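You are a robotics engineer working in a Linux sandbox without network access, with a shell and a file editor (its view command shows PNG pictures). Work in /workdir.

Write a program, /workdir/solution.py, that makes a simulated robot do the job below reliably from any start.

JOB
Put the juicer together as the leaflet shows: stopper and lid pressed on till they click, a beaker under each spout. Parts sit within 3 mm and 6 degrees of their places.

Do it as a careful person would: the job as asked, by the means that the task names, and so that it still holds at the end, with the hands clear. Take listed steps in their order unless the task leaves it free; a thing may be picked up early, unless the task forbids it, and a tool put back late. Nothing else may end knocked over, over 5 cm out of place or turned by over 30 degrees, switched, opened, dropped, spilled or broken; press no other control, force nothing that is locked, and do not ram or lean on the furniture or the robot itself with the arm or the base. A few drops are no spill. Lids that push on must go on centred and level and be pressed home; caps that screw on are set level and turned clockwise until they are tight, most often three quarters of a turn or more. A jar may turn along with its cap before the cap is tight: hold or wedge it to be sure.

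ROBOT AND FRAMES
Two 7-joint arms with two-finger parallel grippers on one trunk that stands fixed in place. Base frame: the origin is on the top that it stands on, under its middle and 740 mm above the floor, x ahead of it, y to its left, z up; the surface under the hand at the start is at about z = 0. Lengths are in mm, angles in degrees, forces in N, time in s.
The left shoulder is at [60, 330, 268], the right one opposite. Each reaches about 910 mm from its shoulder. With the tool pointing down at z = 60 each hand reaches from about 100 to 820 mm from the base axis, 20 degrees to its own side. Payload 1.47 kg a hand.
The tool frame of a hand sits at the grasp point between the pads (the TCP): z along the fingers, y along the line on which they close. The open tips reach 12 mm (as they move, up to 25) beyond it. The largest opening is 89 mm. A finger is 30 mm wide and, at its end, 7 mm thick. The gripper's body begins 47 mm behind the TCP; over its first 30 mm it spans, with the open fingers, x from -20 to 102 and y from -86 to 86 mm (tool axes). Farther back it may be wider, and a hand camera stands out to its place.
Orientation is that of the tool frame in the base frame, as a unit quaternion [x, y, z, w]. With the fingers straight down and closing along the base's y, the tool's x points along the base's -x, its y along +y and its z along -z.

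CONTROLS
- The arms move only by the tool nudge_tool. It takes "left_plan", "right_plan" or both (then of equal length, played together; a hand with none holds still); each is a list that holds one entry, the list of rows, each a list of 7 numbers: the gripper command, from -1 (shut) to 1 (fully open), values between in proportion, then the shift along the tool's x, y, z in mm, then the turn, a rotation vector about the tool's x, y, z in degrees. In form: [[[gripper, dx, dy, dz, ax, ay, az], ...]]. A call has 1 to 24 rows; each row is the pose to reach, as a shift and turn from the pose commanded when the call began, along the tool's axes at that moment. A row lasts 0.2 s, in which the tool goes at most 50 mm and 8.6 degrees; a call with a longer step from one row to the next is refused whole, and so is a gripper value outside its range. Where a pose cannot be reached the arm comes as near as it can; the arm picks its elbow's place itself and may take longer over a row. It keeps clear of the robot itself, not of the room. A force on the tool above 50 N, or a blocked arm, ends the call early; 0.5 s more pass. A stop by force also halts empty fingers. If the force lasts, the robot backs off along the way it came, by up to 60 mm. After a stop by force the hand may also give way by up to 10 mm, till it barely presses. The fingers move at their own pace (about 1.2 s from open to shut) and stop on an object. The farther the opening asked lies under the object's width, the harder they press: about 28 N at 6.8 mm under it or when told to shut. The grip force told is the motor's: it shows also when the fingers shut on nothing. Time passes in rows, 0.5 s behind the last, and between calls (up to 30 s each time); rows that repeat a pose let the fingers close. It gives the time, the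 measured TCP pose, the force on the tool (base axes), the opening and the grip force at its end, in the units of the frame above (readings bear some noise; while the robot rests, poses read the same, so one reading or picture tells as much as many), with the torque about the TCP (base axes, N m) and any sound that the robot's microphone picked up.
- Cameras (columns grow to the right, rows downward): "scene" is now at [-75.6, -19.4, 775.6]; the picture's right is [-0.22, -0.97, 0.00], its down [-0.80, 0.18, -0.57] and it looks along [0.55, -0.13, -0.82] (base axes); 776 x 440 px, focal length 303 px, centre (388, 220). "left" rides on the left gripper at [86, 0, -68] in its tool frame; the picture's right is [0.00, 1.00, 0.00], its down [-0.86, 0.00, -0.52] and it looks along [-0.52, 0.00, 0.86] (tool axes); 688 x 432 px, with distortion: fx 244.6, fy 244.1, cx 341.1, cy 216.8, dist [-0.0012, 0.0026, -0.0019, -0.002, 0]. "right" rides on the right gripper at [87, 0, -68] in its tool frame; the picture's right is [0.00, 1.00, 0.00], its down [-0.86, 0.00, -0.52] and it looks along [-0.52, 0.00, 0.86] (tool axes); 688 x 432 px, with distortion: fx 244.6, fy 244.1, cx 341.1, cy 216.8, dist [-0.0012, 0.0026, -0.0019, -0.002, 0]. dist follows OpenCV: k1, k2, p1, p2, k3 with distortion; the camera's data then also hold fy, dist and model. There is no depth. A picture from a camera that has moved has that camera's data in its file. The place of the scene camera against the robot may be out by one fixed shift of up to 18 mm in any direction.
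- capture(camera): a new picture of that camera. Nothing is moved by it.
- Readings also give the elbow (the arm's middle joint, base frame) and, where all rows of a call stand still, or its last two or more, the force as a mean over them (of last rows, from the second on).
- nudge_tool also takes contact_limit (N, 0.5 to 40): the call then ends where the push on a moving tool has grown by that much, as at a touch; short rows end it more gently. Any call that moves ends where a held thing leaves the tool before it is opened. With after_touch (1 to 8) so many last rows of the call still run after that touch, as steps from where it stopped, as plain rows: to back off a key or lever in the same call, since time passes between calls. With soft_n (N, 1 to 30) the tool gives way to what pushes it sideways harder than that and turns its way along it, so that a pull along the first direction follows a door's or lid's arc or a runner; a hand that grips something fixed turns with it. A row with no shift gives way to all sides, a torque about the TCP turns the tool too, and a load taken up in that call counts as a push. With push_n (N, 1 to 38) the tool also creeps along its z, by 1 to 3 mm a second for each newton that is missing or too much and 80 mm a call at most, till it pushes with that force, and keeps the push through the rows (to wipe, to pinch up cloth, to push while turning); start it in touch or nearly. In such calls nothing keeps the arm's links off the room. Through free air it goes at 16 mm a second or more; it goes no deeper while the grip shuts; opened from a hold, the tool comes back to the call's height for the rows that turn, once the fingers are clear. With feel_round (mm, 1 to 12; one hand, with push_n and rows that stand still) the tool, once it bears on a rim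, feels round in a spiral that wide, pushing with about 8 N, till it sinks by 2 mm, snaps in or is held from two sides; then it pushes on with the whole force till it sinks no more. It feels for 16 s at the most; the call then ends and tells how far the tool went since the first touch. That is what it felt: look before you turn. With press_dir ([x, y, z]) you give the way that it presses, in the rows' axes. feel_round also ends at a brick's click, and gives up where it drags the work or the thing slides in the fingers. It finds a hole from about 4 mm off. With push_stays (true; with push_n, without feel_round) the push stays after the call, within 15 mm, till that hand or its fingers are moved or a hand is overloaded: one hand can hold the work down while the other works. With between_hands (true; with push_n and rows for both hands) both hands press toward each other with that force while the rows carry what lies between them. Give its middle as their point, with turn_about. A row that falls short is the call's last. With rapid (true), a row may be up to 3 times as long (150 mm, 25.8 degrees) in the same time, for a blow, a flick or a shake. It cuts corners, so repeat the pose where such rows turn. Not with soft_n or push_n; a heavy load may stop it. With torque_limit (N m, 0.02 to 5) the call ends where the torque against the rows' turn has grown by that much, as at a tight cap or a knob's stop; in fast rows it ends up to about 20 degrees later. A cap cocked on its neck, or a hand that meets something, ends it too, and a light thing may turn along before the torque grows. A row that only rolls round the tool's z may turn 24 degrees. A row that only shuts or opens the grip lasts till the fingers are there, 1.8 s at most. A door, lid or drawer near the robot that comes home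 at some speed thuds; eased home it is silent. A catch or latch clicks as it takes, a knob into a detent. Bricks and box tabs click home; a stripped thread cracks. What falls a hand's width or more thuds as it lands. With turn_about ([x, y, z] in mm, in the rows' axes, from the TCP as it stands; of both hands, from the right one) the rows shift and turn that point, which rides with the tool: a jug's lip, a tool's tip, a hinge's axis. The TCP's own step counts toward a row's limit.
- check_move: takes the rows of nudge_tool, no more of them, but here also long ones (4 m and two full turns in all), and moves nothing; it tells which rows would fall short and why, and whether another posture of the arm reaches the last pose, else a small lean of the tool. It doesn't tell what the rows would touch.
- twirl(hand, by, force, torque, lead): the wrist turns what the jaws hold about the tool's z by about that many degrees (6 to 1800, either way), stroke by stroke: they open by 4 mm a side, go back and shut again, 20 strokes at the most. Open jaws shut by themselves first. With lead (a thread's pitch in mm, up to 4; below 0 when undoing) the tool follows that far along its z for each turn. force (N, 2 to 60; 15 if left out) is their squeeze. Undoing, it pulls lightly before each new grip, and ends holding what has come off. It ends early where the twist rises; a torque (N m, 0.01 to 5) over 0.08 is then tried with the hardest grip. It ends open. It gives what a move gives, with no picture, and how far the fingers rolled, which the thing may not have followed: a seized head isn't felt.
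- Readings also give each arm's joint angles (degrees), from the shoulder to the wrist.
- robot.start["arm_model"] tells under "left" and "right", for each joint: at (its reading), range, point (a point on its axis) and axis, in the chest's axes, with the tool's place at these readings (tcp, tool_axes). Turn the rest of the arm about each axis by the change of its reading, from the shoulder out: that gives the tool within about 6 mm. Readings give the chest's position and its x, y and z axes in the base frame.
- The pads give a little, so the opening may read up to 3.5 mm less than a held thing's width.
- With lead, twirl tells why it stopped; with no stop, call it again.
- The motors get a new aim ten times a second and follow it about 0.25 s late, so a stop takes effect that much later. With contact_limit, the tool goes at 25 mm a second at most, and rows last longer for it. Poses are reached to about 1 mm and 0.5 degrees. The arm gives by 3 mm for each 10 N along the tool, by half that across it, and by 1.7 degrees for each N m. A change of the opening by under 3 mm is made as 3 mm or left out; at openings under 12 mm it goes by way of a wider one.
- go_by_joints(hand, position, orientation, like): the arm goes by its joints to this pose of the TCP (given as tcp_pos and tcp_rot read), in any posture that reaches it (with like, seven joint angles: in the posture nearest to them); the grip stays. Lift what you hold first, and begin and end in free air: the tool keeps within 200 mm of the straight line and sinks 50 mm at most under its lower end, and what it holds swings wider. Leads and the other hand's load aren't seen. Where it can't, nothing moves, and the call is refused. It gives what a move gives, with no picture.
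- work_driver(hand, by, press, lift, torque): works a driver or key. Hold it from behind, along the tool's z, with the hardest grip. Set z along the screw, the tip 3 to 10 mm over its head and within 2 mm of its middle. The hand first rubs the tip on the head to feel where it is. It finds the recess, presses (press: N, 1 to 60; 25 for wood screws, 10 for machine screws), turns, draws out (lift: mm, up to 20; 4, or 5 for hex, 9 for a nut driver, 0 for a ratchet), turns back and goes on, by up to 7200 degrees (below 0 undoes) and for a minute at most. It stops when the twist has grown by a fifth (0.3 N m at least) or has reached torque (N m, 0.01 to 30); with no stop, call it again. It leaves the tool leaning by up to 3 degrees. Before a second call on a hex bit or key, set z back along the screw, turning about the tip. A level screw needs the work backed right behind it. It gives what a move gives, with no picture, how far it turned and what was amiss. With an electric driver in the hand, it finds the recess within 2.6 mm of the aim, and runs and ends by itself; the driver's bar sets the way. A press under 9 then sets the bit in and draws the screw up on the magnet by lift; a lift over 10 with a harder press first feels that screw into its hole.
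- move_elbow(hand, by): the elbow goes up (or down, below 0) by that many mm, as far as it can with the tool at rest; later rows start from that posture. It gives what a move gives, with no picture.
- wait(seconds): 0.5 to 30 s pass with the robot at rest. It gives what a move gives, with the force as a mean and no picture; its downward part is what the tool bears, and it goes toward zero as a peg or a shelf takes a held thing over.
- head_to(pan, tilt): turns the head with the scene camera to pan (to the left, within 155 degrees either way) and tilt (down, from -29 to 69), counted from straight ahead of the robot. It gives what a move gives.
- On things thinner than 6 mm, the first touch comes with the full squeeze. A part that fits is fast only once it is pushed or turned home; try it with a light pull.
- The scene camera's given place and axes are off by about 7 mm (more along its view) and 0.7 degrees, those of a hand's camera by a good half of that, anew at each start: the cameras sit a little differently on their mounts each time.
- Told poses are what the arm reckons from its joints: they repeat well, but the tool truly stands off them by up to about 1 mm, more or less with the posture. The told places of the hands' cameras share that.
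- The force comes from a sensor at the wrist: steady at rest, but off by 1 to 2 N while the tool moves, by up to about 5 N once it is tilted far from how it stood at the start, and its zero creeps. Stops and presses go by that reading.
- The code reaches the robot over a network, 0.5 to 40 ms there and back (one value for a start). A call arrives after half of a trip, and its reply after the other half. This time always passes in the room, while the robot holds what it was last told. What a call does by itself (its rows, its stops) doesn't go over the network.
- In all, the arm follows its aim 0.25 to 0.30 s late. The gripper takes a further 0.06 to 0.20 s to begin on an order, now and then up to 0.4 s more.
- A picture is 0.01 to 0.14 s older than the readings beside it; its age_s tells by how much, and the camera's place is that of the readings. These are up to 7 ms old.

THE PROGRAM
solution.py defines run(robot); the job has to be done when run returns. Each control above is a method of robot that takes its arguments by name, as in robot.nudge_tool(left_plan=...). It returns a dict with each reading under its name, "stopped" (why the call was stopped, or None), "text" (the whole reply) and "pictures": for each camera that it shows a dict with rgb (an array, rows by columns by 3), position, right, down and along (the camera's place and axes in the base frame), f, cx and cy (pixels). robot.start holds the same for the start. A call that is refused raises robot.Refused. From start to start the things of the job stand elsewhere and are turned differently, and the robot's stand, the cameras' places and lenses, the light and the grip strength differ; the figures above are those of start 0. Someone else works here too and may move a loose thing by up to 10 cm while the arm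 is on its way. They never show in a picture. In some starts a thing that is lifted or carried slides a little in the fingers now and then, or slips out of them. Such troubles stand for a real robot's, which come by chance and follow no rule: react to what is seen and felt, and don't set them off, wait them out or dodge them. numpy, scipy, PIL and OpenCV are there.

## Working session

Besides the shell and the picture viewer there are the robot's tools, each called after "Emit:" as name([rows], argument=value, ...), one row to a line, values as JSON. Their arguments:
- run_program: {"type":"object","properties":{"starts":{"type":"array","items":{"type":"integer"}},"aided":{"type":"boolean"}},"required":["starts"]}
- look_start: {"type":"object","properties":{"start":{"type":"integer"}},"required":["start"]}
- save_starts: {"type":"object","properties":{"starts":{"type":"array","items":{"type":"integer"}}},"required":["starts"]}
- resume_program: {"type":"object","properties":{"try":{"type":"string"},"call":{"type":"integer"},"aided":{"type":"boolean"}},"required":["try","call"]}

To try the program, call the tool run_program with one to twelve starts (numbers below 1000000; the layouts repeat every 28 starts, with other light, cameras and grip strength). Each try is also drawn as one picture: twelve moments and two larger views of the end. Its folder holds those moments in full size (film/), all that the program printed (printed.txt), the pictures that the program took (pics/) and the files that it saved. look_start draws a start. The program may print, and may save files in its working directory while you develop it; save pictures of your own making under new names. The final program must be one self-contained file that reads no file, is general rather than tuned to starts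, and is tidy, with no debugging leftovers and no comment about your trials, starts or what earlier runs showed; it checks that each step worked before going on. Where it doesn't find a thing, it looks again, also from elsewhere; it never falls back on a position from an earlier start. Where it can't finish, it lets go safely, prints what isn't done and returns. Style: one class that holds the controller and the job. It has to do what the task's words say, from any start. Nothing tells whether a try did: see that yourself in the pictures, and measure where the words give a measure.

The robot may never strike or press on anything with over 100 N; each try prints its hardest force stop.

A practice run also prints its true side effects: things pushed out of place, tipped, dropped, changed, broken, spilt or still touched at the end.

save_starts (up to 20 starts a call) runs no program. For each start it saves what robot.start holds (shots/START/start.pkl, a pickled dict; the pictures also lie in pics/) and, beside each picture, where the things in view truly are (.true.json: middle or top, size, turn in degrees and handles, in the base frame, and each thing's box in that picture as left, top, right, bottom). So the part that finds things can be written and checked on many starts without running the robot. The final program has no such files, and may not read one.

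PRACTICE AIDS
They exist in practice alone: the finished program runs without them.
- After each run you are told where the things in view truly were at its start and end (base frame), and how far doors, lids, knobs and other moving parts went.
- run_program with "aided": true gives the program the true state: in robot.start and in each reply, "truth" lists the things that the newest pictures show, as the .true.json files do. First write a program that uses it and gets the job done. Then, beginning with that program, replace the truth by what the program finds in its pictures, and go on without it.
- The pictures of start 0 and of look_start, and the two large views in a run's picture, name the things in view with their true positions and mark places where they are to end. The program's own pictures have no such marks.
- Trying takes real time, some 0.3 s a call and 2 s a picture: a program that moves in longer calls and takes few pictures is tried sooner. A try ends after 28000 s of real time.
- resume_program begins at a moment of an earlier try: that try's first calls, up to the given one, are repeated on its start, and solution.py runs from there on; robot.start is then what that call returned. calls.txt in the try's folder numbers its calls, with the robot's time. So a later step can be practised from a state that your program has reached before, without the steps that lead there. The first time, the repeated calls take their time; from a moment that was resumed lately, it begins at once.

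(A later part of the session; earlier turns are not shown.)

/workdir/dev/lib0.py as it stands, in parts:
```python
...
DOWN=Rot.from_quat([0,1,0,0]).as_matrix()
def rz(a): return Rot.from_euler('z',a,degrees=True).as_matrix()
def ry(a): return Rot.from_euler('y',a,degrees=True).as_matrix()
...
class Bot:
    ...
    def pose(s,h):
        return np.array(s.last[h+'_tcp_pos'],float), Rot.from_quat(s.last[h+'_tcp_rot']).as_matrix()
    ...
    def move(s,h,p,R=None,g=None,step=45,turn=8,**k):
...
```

View /workdir/pics/b.png

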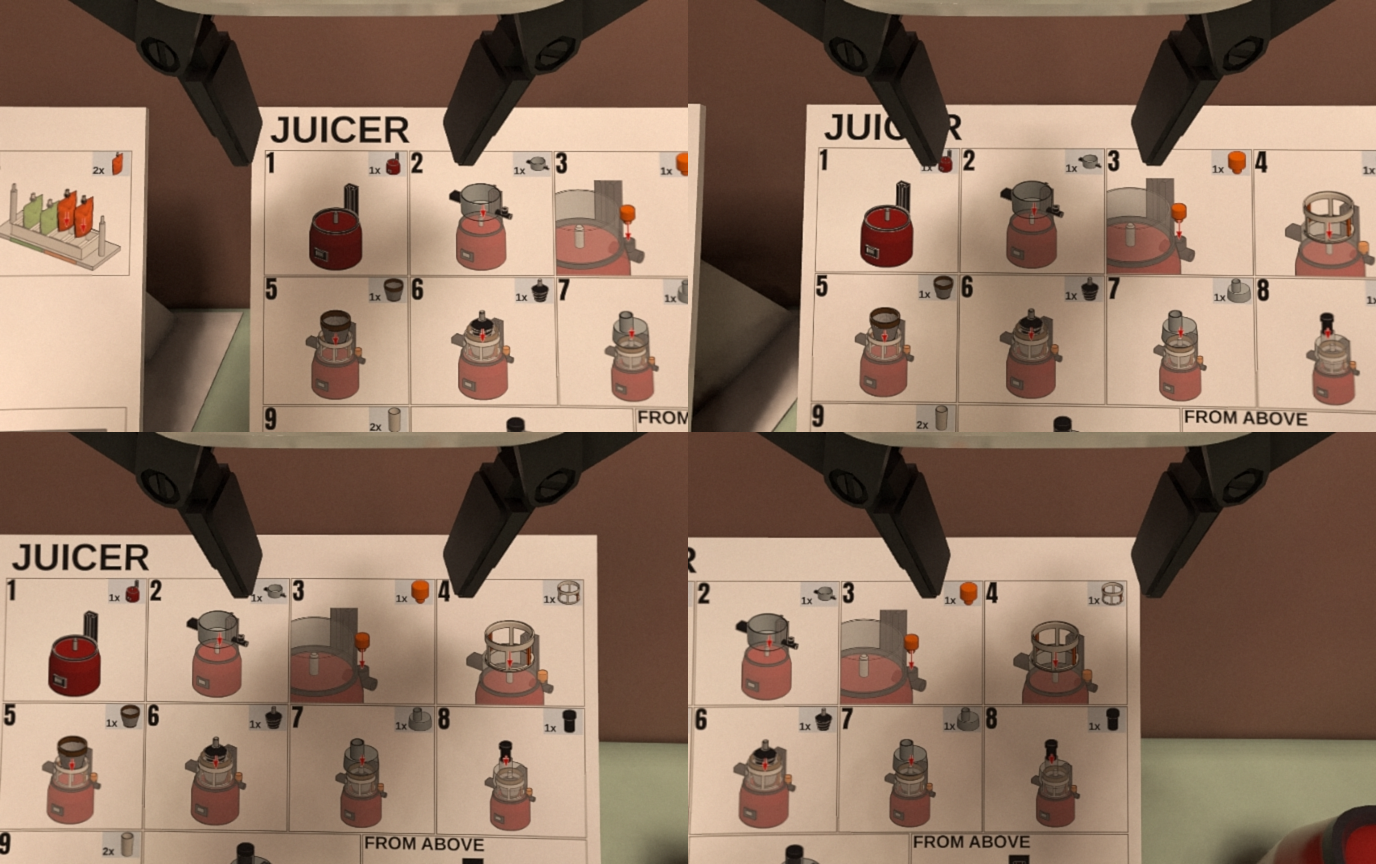

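View /workdir/pics/c.png

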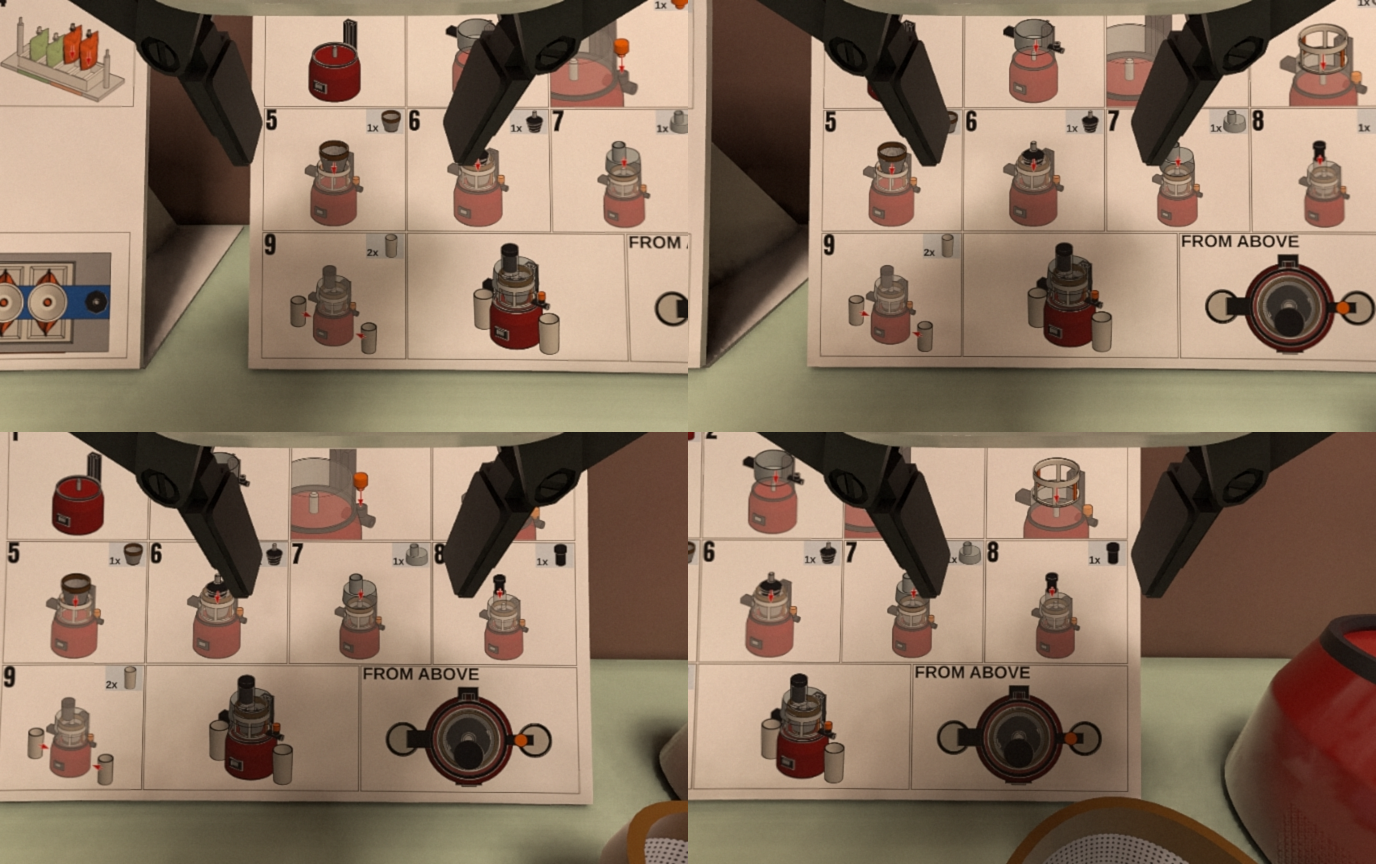

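```bash
cd /workdir; python - <<'E'
import cv2,glob,numpy as np
fs=sorted(glob.glob('runs/004_start0/pics/*left.png'))
ims=[cv2.imread(f)[::-1,::-1] for f in fs]
def z(im,x0,y0,x1,y1,k): 
    a=im[y0:y1,x0:x1].astype(np.float32)/255
    a=np.clip(a*1.25,0,1)**0.75
    return cv2.resize((a*255).astype(np.uint8),None,fx=k,fy=k,interpolation=cv2.INTER_LANCZOS4)
cv2.imwrite('pics/b.png',z(ims[-6],140,140,600,400,3.3))
cv2.imwrite('pics/c.png',z(ims[-2],150,225,590,370,3.6))
E
```

```text
(no output)
```

View /workdir/pics/b.png

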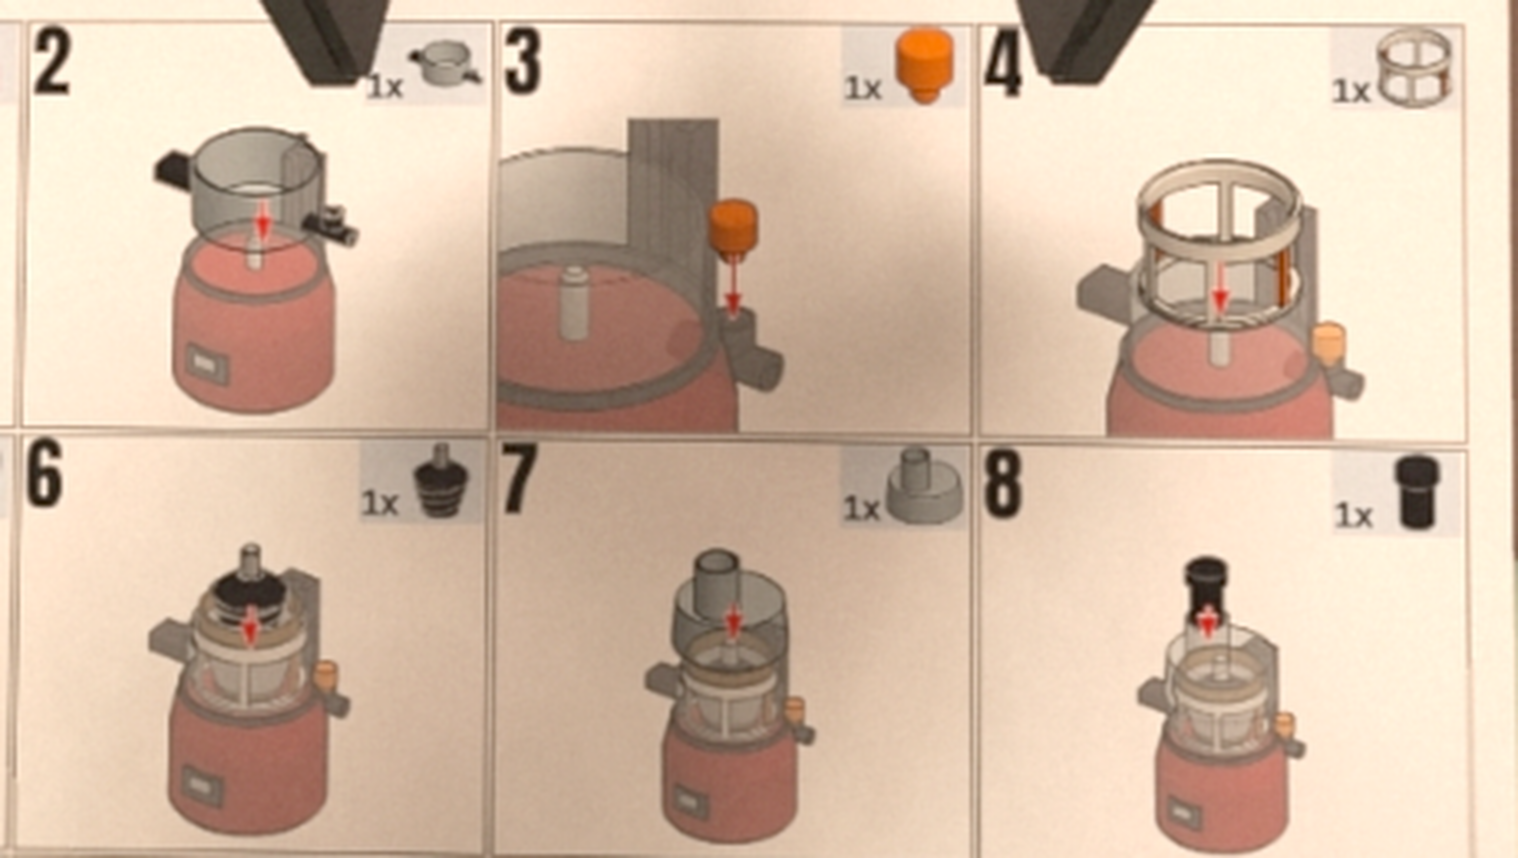

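View /workdir/pics/c.png

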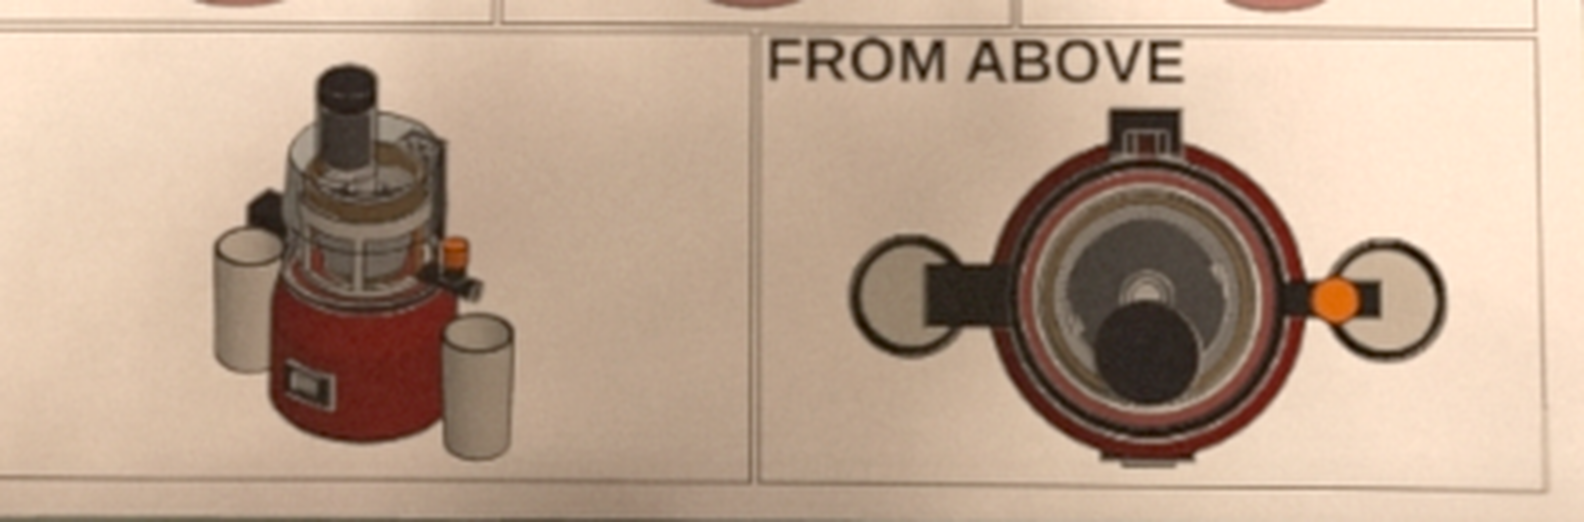

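View /workdir/runs/004_start0/film.png

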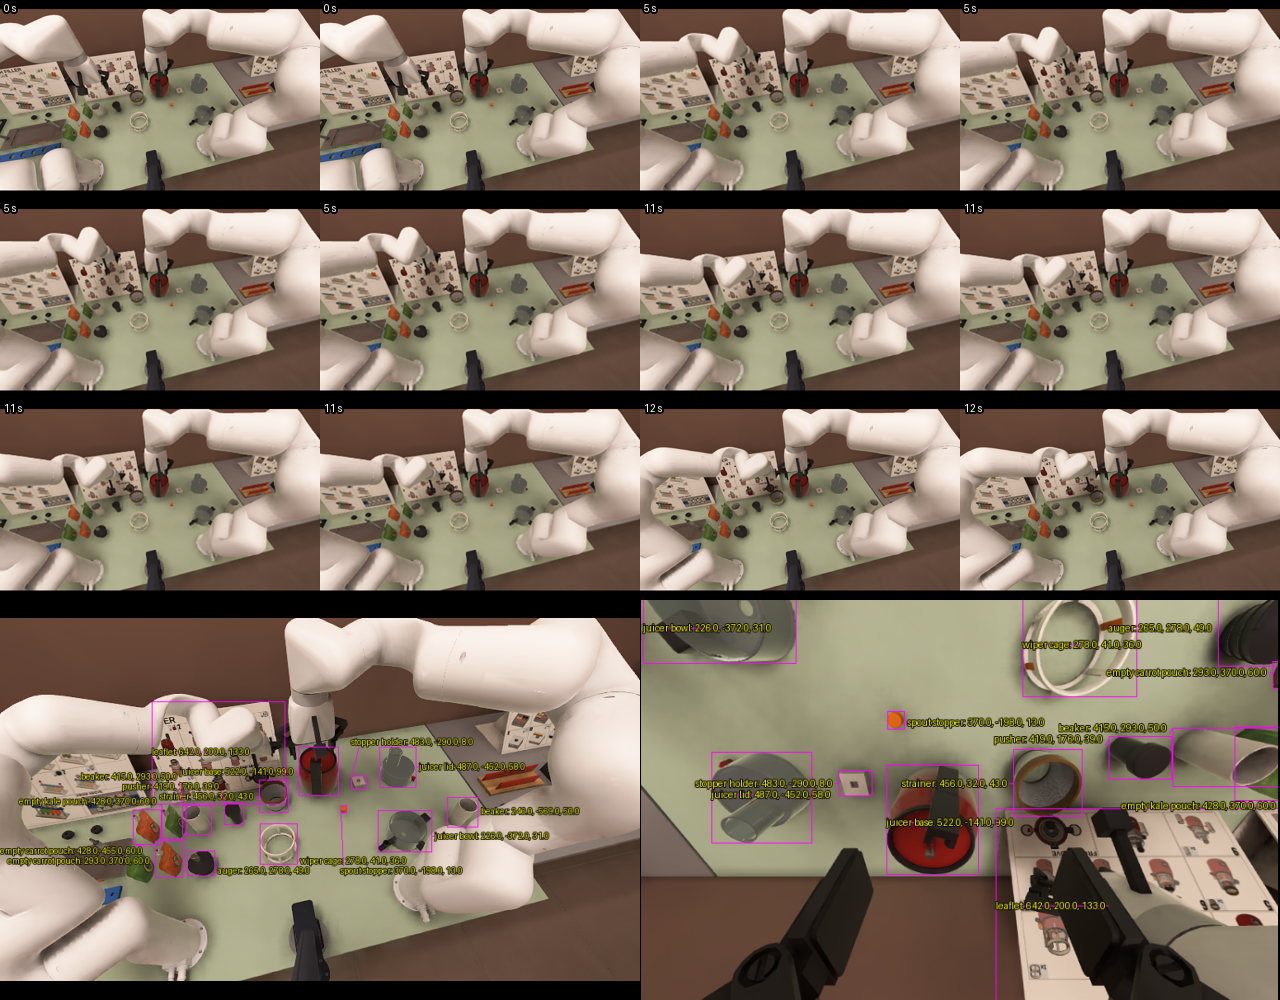

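```bash
cd /workdir; cat >> dev/lib0.py <<'E'
    def view(s,h,target,az,el,dist,safe=None):
        """camera looks at target, heading az, pitch el below horizontal"""
        R=rz(az)@ry(el-59)@DOWN
        d=rz(az)@np.array([np.cos(np.radians(el)),0,-np.sin(np.radians(el))])
        c=np.array(target,float)-dist*d
        p=c-R@np.array([86,0,-68.])
        return p,R
    def turnto(s,h,p,R,via=None):
        o=s.move(h,p,R)
        p1,R1=s.pose(h)
        print(h,np.round(p1-p,1),np.round(Rot.from_matrix(R1.T@R).magnitude()*57.3,1),o[h+'_joint angles'],o.get(h+" joints allow a turn about the tool's z of"))
        return o
E
cat > solution.py <<'E'
import sys; sys.path.insert(0,'/workdir/dev')
exec(open('/workdir/dev/lib0.py').read())
def run(robot):
    b=Bot(robot)
    print(b.move('left',[300,350,350],DOWN).keys())
    def shots(h,name,t,vs):
        for az,el,d in vs:
            p,R=b.view(h,t,az,el,d)
            b.turnto(h,p,R); robot.capture(camera=h); print(name,az,el,d)
    shots('right','base',[522,-141,150],[(0,59,230),(0,85,190),(45,70,190),(90,70,190),(130,65,190),(60,59,250),(0,59,250),(-40,60,200)])
    b.move('right',[480,-400,330],DOWN)
    shots('right','lid',[487,-452,60],[(0,59,210),(-50,50,210),(0,88,190),(50,50,210),(100,55,210),(50,59,300)])
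    b.move('right',[300,-372,300],DOWN)
    shots('right','bowl',[226,-372,30],[(0,75,190),(-60,60,190),(0,88,190),(60,55,190),(120,50,190),(60,70,250)])
    b.move('right',[370,-200,300],DOWN)
    shots('right','stopper',[370,-198,13],[(0,59,150),(0,35,160)])
    b.move('right',[350,-300,330],DOWN)
    b.move('left',[300,41,330],DOWN)
    shots('left','cage',[278,41,35],[(0,88,170),(-50,55,190),(-100,55,190),(-50,65,250)])
    shots('left','strainer',[456,32,43],[(0,88,190),(0,45,200),(0,65,250)])
    shots('left','pusher',[419,176,43],[(0,45,200),(0,65,250)])
    shots('left','auger',[265,278,50],[(0,88,200),(-60,45,200),(-90,35,200),(-50,65,250)])
E
```

```text
(no output)
```

Emit:
run_program(starts=[0])

```text
start 0: the program ran to its end; ended at 66 s after 76 calls; force stops 0; side effects: none; picture: runs/005_start0/film.png
truly, at the start (base frame, mm): juicer base middle [522.0, -141.0, 99.0], turned 73.0 degrees; juicer bowl middle [226.0, -372.0, 31.0], turned 111.0 degrees; wiper cage middle [278.0, 41.0, 36.0], turned 115.0 degrees; strainer middle [456.0, 32.0, 43.0], turned -160.0 degrees; auger middle [265.0, 278.0, 49.0], turned -114.0 degrees; pusher middle [419.0, 176.0, 39.0], turned -171.0 degrees; beaker middle [415.0, 293.0, 50.0], turned -172.0 degrees; beaker middle [246.0, -569.0, 50.0], turned 116.0 degrees; spout stopper middle [370.0, -198.0, 13.0], turned 141.0 degrees; juicer lid middle [487.0, -452.0, 58.0], turned 139.0 degrees; empty carrot pouch middle [293.0, 370.0, 60.0], turned 0.0 degrees; empty kale pouch middle [428.0, 370.0, 60.0], turned 0.0 degrees; stopper holder middle [483.0, -290.0, 8.0], turned -90.0 degrees; leaflet middle [642.0, 200.0, 133.0], turned -90.0 degrees; empty kale pouch middle [293.0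, 455.0, 60.0], turned 0.0 degrees; empty carrot pouch middle [428.0, 455.0, 60.0], turned 0.0 degrees
truly, at the end (base frame, mm): juicer base middle [522.0, -141.0, 99.0], turned 73.0 degrees; juicer bowl middle [226.0, -372.0, 31.0], turned 111.0 degrees; wiper cage middle [278.0, 41.0, 36.0], turned 115.0 degrees; strainer middle [456.0, 32.0, 43.0], turned -160.0 degrees; auger middle [265.0, 278.0, 49.0], turned -114.0 degrees; pusher middle [419.0, 176.0, 39.0], turned -171.0 degrees; beaker middle [415.0, 293.0, 50.0], turned -172.0 degrees; beaker middle [251.0, -566.0, 50.0], turned 117.0 degrees; spout stopper middle [370.0, -198.0, 13.0], turned 141.0 degrees; juicer lid middle [487.0, -452.0, 58.0], turned 139.0 degrees; empty carrot pouch middle [293.0, 370.0, 60.0], turned 0.0 degrees; empty kale pouch middle [293.0, 455.0, 60.0], turned 0.0 degrees; empty kale pouch middle [428.0, 370.0, 60.0], turned 0.0 degrees; empty carrot pouch middle [428.0, 455.0, 60.0], turned 0.0 degrees; stopper holder middle [483.0, -290.0, 8.0], turned -90.0 degrees; leaflet middle [642.0, 200.0, 133.0], turned -90.0 degrees
, 0.0]
lid 50 50 210
right [ -6.8  10.7 -11.1] 70.2 [-76.2, 104.8, 121.7, 113.1, -87.0, 130.3, -175.2] [350.0, 0.0]
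lid 100 55 210
right [ 41.4  32.2 -85.9] 20.4 [-74.1, 107.7, 125.0, 113.3, -89.6, 134.1, -175.4] [350.0, 0.0]
lid 50 59 300
right [-0.1  0.3  0.6] 0.5 [-141.9, 53.1, 132.1, 163.2, -34.2, 80.4, -157.8] [350.0, 0.0]
bowl 0 75 190
right [ 0.2 -0.4 -0.1] 0.3 [-171.5, 74.5, 153.7, 179.1, -25.2, 75.4, -111.9] [290.0, 0.0]
bowl -60 60 190
right [0.5 0.5 1. ] 0.3 [-119.9, 41.5, 113.9, 150.8, -31.7, 84.4, -156.1] [350.0, -60.0]
bowl 0 88 190
right [11.1  4.5 -0.4] 16.3 [-118.2, 117.8, 121.5, 166.7, -61.4, 127.6, -175.3] [0.0, 0.0]
bowl 60 55 190
right [-11.3  12.5   1.6] 74.3 [-117.9, 117.6, 121.5, 166.7, -61.4, 127.6, -175.4] [0.0, 0.0]
bowl 120 50 190
right [  7.8   1.3 -49.4] 13.8 [-115.3, 115.5, 124.4, 165.9, -59.0, 127.6, -175.4] [0.0, 0.0]
bowl 60 70 250
right [-151.4 -183.8   59.9] 48.4 [-114.9, 115.2, 124.6, 165.7, -58.7, 127.4, -175.0] [0.0, 0.0]
stopper 0 59 150
right [-117.9 -183.8   55.9] 56.2 [-114.9, 115.2, 124.6, 165.7, -58.7, 127.4, -175.0] [0.0, 0.0]
stopper 0 35 160
left [-0.  -0.5 -0.2] 0.6 [69.7, 13.7, -32.4, 123.9, 26.1, 71.0, -157.6] [20.0, -360.0]
cage 0 88 170
left [-0.2 -0.   0.8] 0.4 [74.4, -19.7, -21.7, 154.1, -11.7, 41.0, -168.0] [40.0, -360.0]
cage -50 55 190
left [ 0.7  0.5 -1.1] 0.4 [138.8, -94.6, -70.4, 144.8, -76.7, 100.6, -175.5] [0.0, -360.0]
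cage -100 55 190
left [-0.5 -0.3  0.8] 0.3 [144.9, -78.7, -64.2, 135.9, -58.6, 102.4, -123.5] [60.0, -340.0]
cage -50 65 250
left [-1.1 -0.2 -1.5] 0.4 [163.8, -78.3, -89.6, 76.5, -52.5, 106.9, -114.6] [60.0, -310.0]
strainer 0 88 190
left [0.7 0.6 0.1] 0.4 [141.7, -68.1, -79.4, 129.9, -80.9, 84.4, -86.3] [90.0, -350.0]
strainer 0 45 200
left [ 0.7 -0.3  0.5] 0.3 [148.3, -70.0, -77.1, 108.8, -60.8, 96.0, -98.8] [80.0, -310.0]
strainer 0 65 250
left [-0.6  0.2 -0. ] 0.2 [108.7, -79.4, -68.0, 152.2, -79.6, 88.7, -96.9] [80.0, -360.0]
pusher 0 45 200
left [ 0.7 -0.2  0.2] 0.1 [119.1, -75.7, -66.7, 129.9, -58.1, 99.6, -105.4] [80.0, -320.0]
pusher 0 65 250
left [-1.  -0.2 -0. ] 0.2 [101.0, -85.3, -72.3, 137.8, -46.6, 110.8, -112.4] [80.0, -340.0]
auger 0 88 200
left [ 6.9 -5.4  1.7] 8.4 [67.1, -115.7, -55.1, 169.6, -58.0, 112.0, -175.3] [0.0, -360.0]
auger -60 45 200
left [-13.8 -27.1  10.2] 38.7 [67.2, -115.7, -55.2, 169.5, -58.0, 112.1, -175.7] [0.0, -360.0]
auger -90 35 200
left [ 0.3 -0.8  0.7] 0.2 [86.1, -89.7, -44.0, 157.0, -44.3, 111.8, -159.6] [40.0, -360.0]
auger -50 65 250
```

```bash
cd /workdir; head -30 runs/005_start0/printed.txt; cat > dev/mont.py <<'E'
import cv2,glob,sys,numpy as np
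def mont(fs,out='/workdir/pics/a.png',cols=2,crop=None,k=1,gamma=0.8):
    ims=[]
    for f in fs:
        im=cv2.imread(f) if isinstance(f,str) else f
        if crop: im=im[crop[1]:crop[3],crop[0]:crop[2]]
        im=((im/255.)**gamma*255).astype(np.uint8)
        if k!=1: im=cv2.resize(im,None,fx=k,fy=k,interpolation=cv2.INTER_CUBIC if k>1 else cv2.INTER_AREA)
        if isinstance(f,str): cv2.putText(im,f.split('/')[-1][:-4],(4,14),0,0.5,(0,255,255),1)
        ims.append(im)
    H=max(i.shape[0] for i in ims);W=max(i.shape[1] for i in ims)
    ims=[np.pad(i,((0,H-i.shape[0]),(0,W-i.shape[1]),(0,0))) for i in ims]
    while len(ims)%cols: ims.append(ims[0]*0)
    cv2.imwrite(out,np.vstack([np.hstack(ims[i:i+cols]) for i in range(0,len(ims),cols)]))
E
python - <<'E'
import sys; sys.path.insert(0,'dev')
from mont import *
fs=sorted(glob.glob('runs/005_start0/pics/*.png'))[3:]
print([f[-13:] for f in fs])
mont(fs[:8],'pics/a.png',4,(190,60,500,370),1.25)
mont(fs[8:20],'pics/b.png',4,(170,50,520,400),1.1)
E
```

```text
dict_keys(['stopped', 'text', 'clock', 'left_tcp_pos', 'left_tcp_rot', 'left_contact_force', 'left_ft_torque', 'left_finger_gap', 'left_finger_force', 'left_joint angles', 'left_elbow', 'right_tcp_pos', 'right_tcp_rot', 'right_contact_force', 'right_ft_torque', 'right_finger_gap', 'right_finger_force', 'right_joint angles', 'right_elbow', "left joints allow a turn about the tool's z of", 'chest position', 'chest axes', 'head pan, tilt', 'pictures'])
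right [ 0.5 -1.  -0. ] 0.2 [48.0, -1.8, -24.1, 110.3, -0.7, 71.4, -155.9] [330.0, -20.0]
base 0 59 230
right [-0.5  1.   0.2] 0.3 [32.1, 36.5, -23.9, 65.2, 18.8, 106.4, -169.2] [360.0, -10.0]
base 0 85 190
right [ 0.6 -1.1  0.5] 0.4 [-34.0, 39.5, 80.3, 91.9, -38.2, 93.0, -175.6] [360.0, -10.0]
base 45 70 190
right [ 2.3 -1.5 -0.6] 24.6 [-20.8, 90.2, 126.4, 90.0, -88.7, 137.2, -175.3] [350.0, 0.0]
base 90 70 190
right [ 1.2  6.5 -0.6] 64.7 [-20.7, 90.0, 126.3, 90.0, -88.7, 137.2, -175.4] [350.0, 0.0]
base 130 65 190
right [-1.   0.3 -0.1] 0.2 [-29.9, 93.4, 136.7, 101.0, -83.5, 136.4, -167.6] [350.0, 0.0]
base 60 59 250
right [ 1.2 -0.3 -0.1] 0.4 [-28.2, 90.6, 133.6, 101.8, -79.6, 132.7, -102.3] [320.0, -70.0]
base 0 59 250
right [-0.2  0.4  0.2] 0.3 [-29.2, 92.6, 127.7, 100.9, -83.9, 127.2, -67.0] [280.0, -100.0]
base -40 60 200
right [-0.6  0.8 -0.4] 0.3 [-86.5, 99.5, 118.3, 124.7, -81.4, 118.4, -141.9] [360.0, -30.0]
lid 0 59 210
right [-0.3 -0.7 -0.1] 0.1 [-87.5, 96.7, 116.5, 133.8, -85.8, 114.5, -86.4] [260.0, -80.0]
lid -50 50 210
right [ 0.3 -1.1  1.2] 0.1 [-58.4, 88.0, 107.5, 81.7, -74.9, 133.5, -148.3] [350.0, -20.0]
lid 0 88 190
right [23.6 11.3 -8. ] 24.6 [-76.2, 104.9, 121.8, 113.2, -87.1, 130.3, -175.3] [350.0, 0.0]
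lid 50 50 210
right [ -6.8  10.7 -11.1] 70.2 [-76.2, 104.8, 121.7, 113.1, -87.0, 130.3, -175.2] [350.0, 0.0]
lid 100 55 210
right [ 41.4  32.2 -85.9] 20.4 [-74.1, 107.7, 125.0, 113.3, -89.6, 134.1, -175.4] [350.0, 0.0]
lid 50 59 300
right [-0.1  0.3  0.6] 0.5 [-141.9, 53.1, 132.1, 163.2, -34.2, 80.4, -157.8] [350.0, 0.0]
['003_right.png', '005_right.png', '008_right.png', '010_right.png', '012_right.png', '014_right.png', '017_right.png', '019_right.png', '023_right.png', '025_right.png', '027_right.png', '030_right.png', '032_right.png', '034_right.png', '038_right.png', '040_right.png', '042_right.png', '045_right.png', '047_right.png', '049_right.png', '052_right.png', '054_right.png', '/059_left.png', '/061_left.png', '/064_left.png', '/066_left.png', '/068_left.png', '/071_left.png', '/073_left.png', '/075_left.png', '/077_left.png', '/080_left.png', '/082_left.png', '/084_left.png', '/086_left.png']
```

View /workdir/pics/a.png

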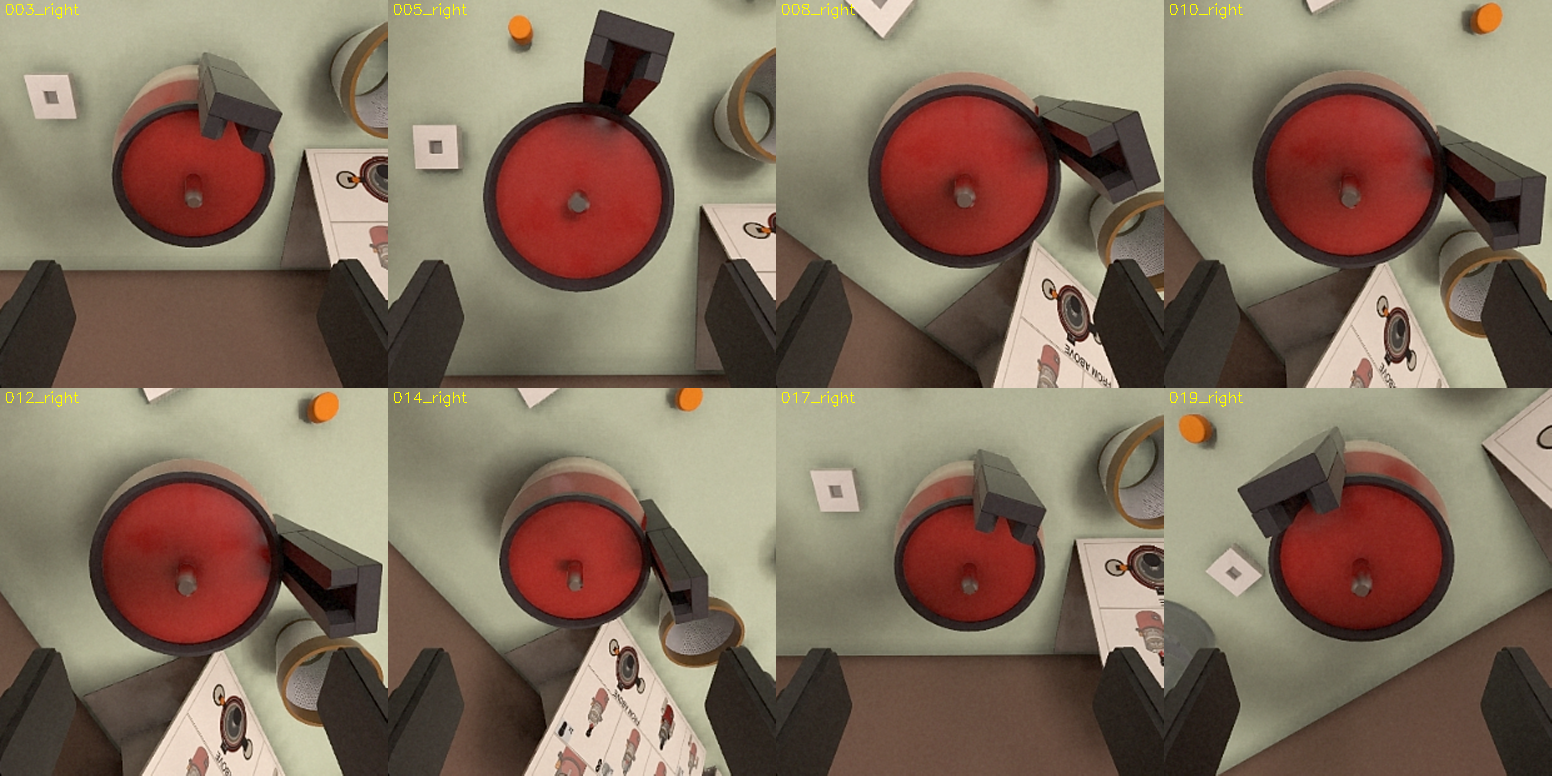

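View /workdir/pics/b.png

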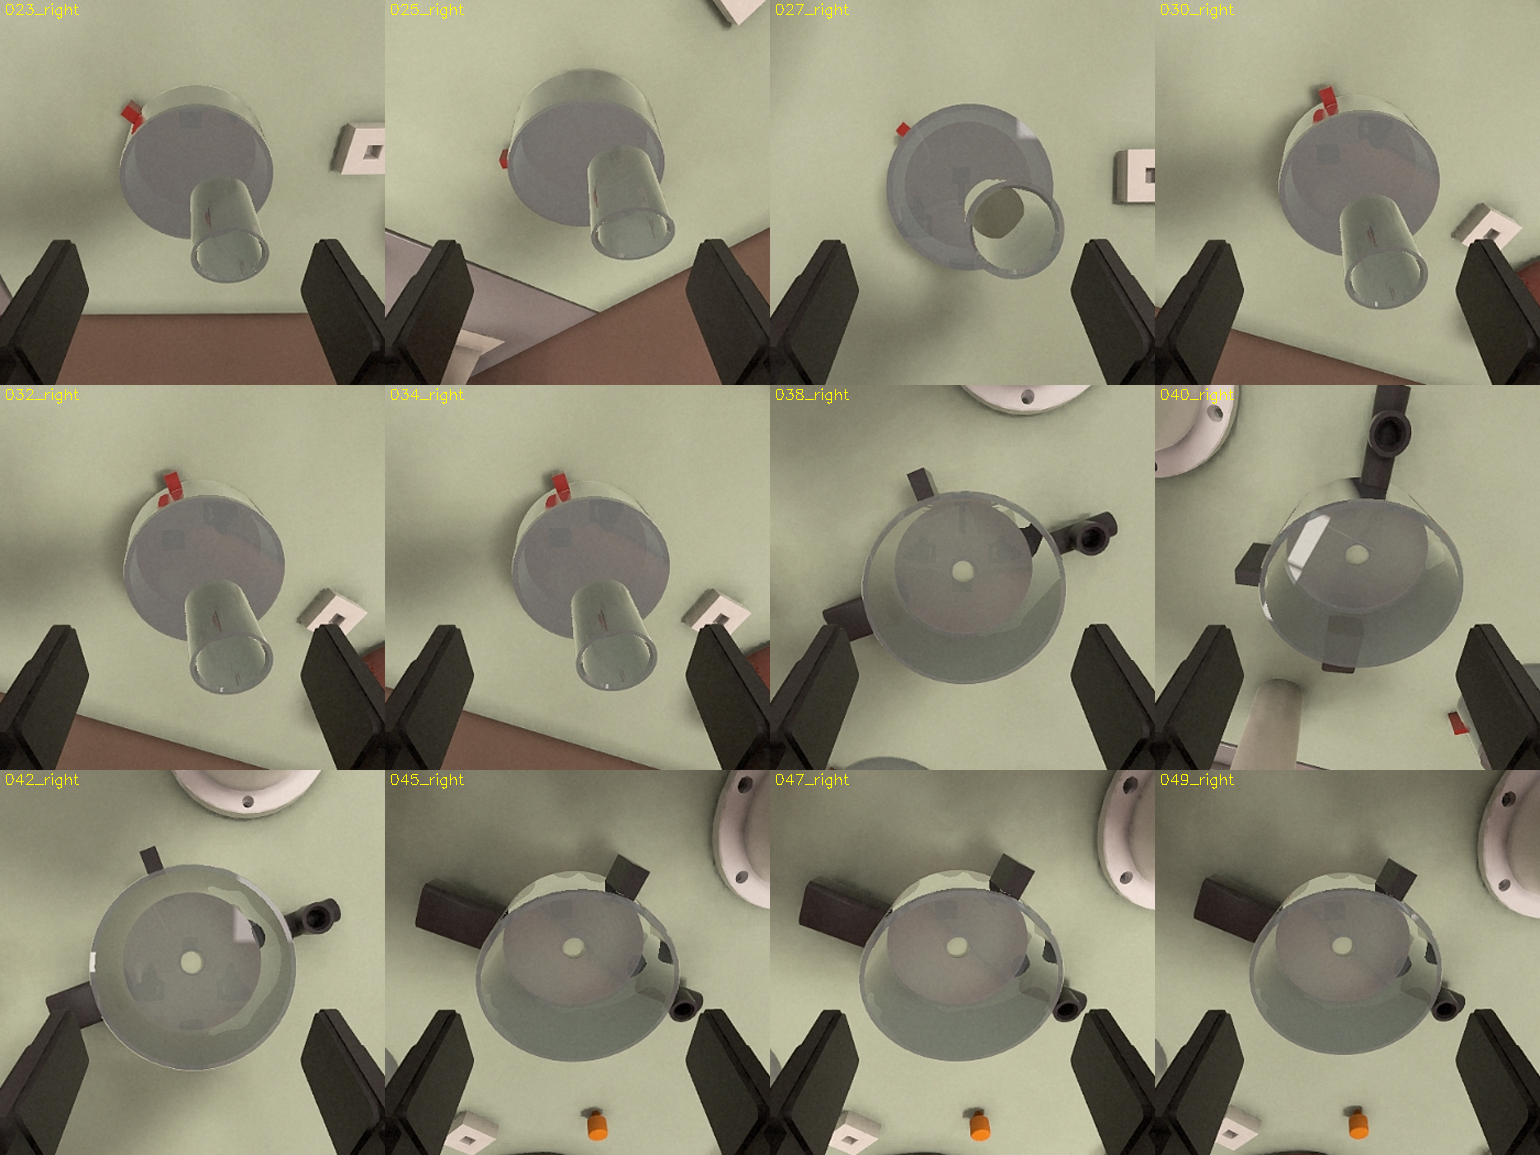

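```bash
cd /workdir; python - <<'E'
import sys; sys.path.insert(0,'dev')
from mont import *
fs=sorted(glob.glob('runs/005_start0/pics/*.png'))[3:]
mont(fs[22:34],'pics/a.png',4,(210,90,470,350),1.5)
mont(fs[20:22]+[fs[27],fs[30]],'pics/b.png',2)
E
```

```text
(no output)
```

View /workdir/pics/a.png

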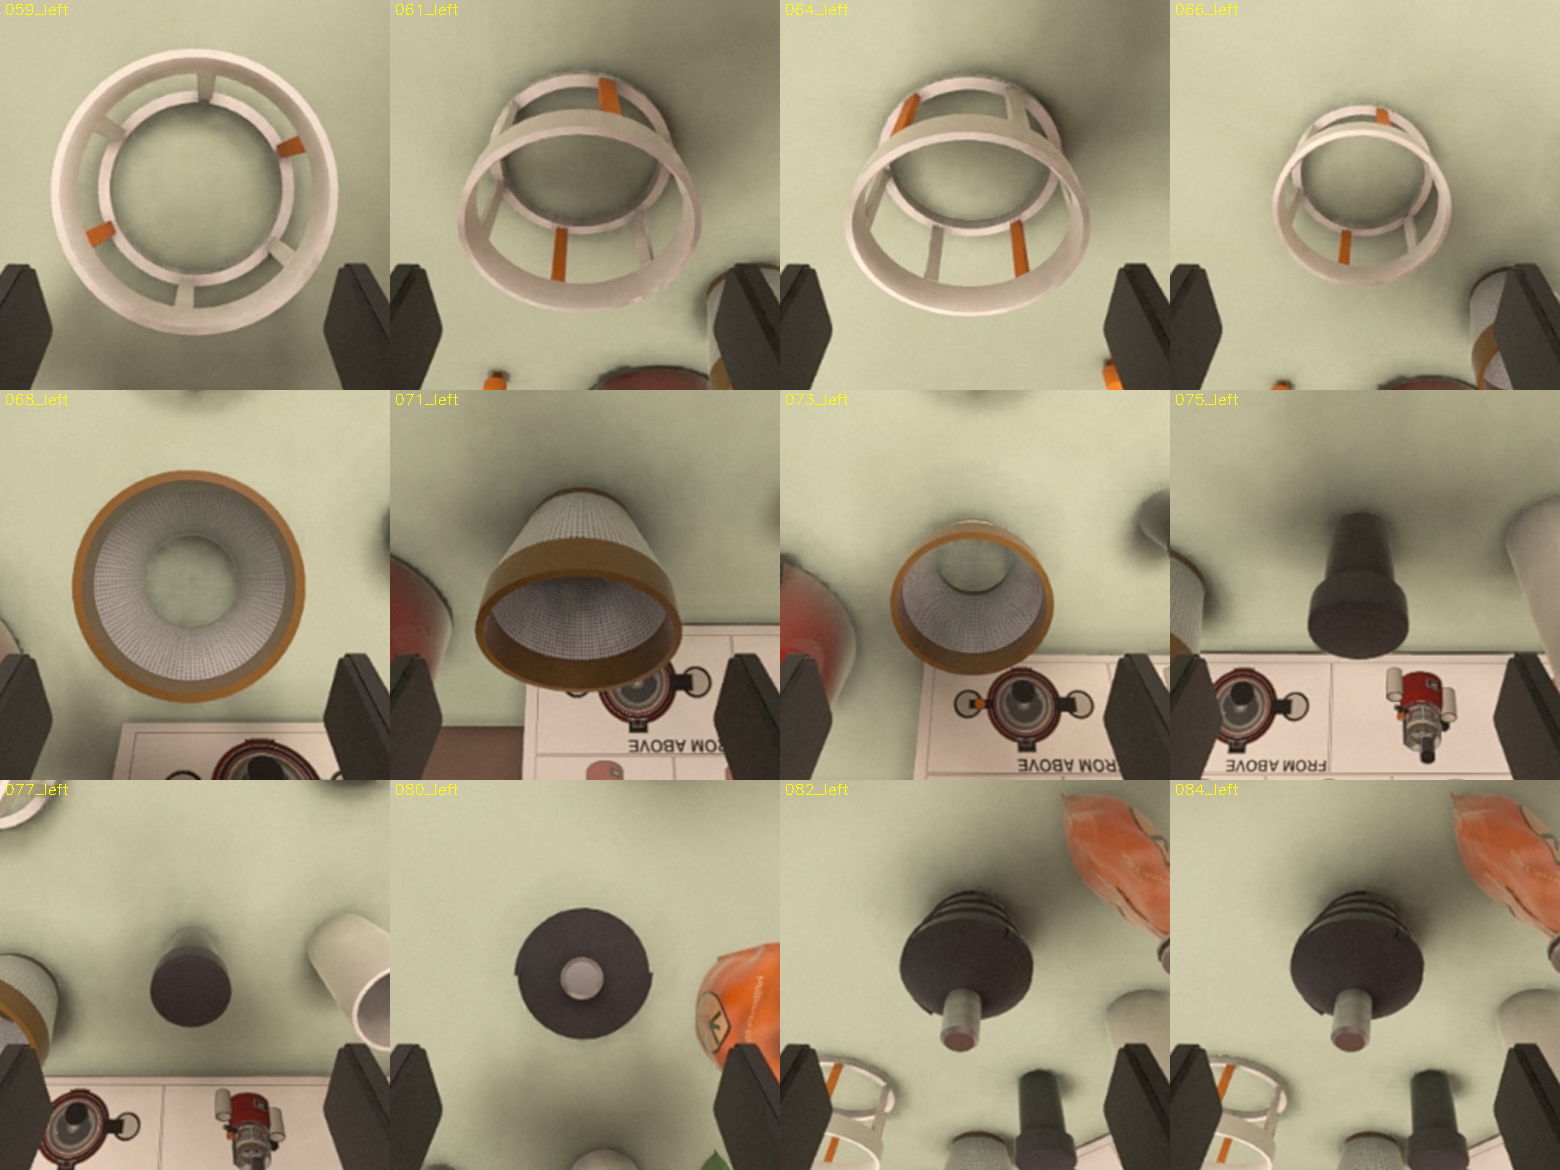

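View /workdir/pics/b.png

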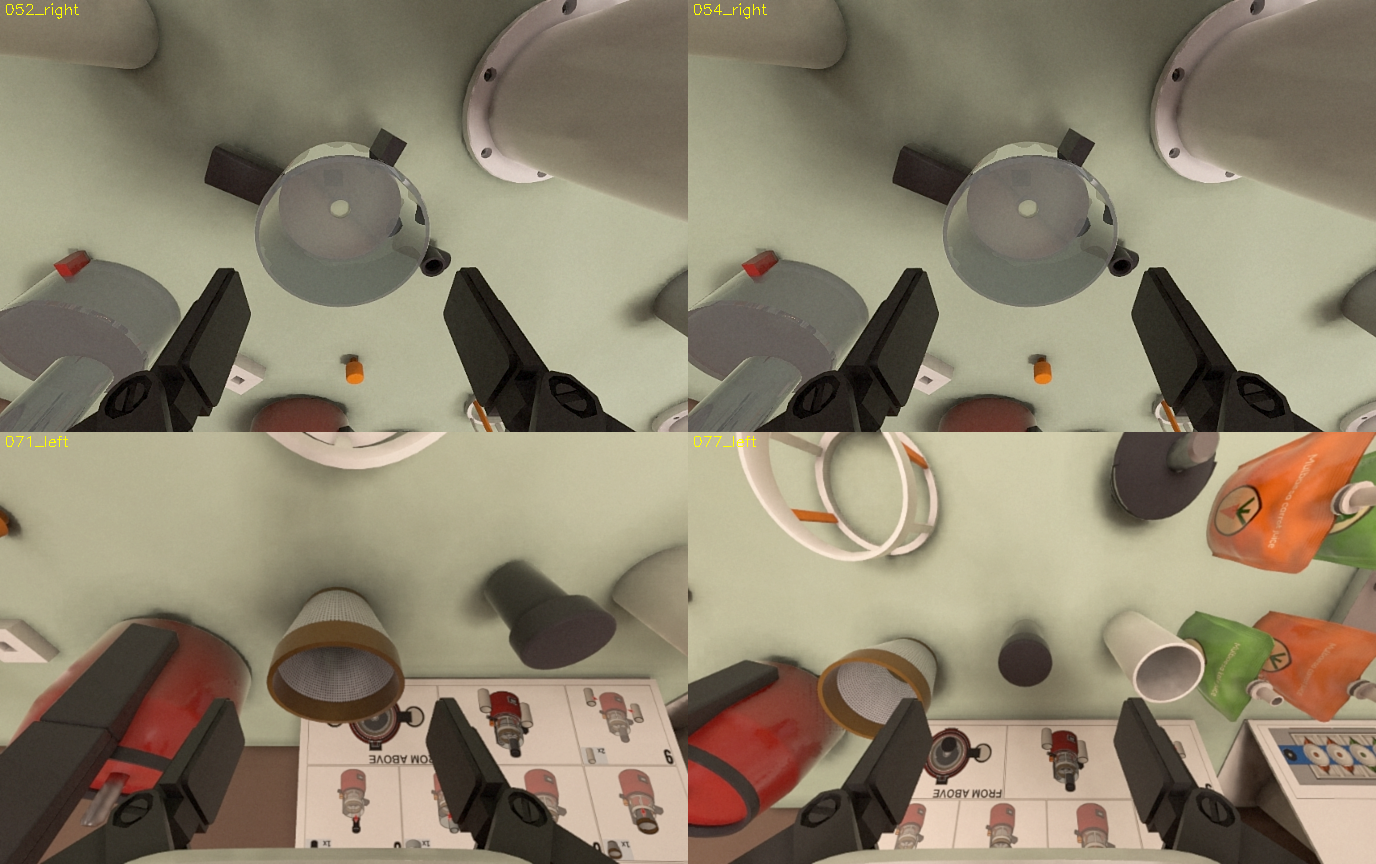

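```bash
cd /workdir; python - <<'E'
import sys; sys.path.insert(0,'dev')
from mont import *
mont([cv2.imread(f'shots/{s}/pics/000_scene.png') for s in range(2,14)],'pics/a.png',3,k=0.67,gamma=1)
mont([cv2.imread(f'shots/{s}/pics/000_{"right" if s%2 else "left"}.png') for s in range(12,28)],'pics/b.png',4,k=0.56,gamma=1)
E
```

```text
(no output)
```

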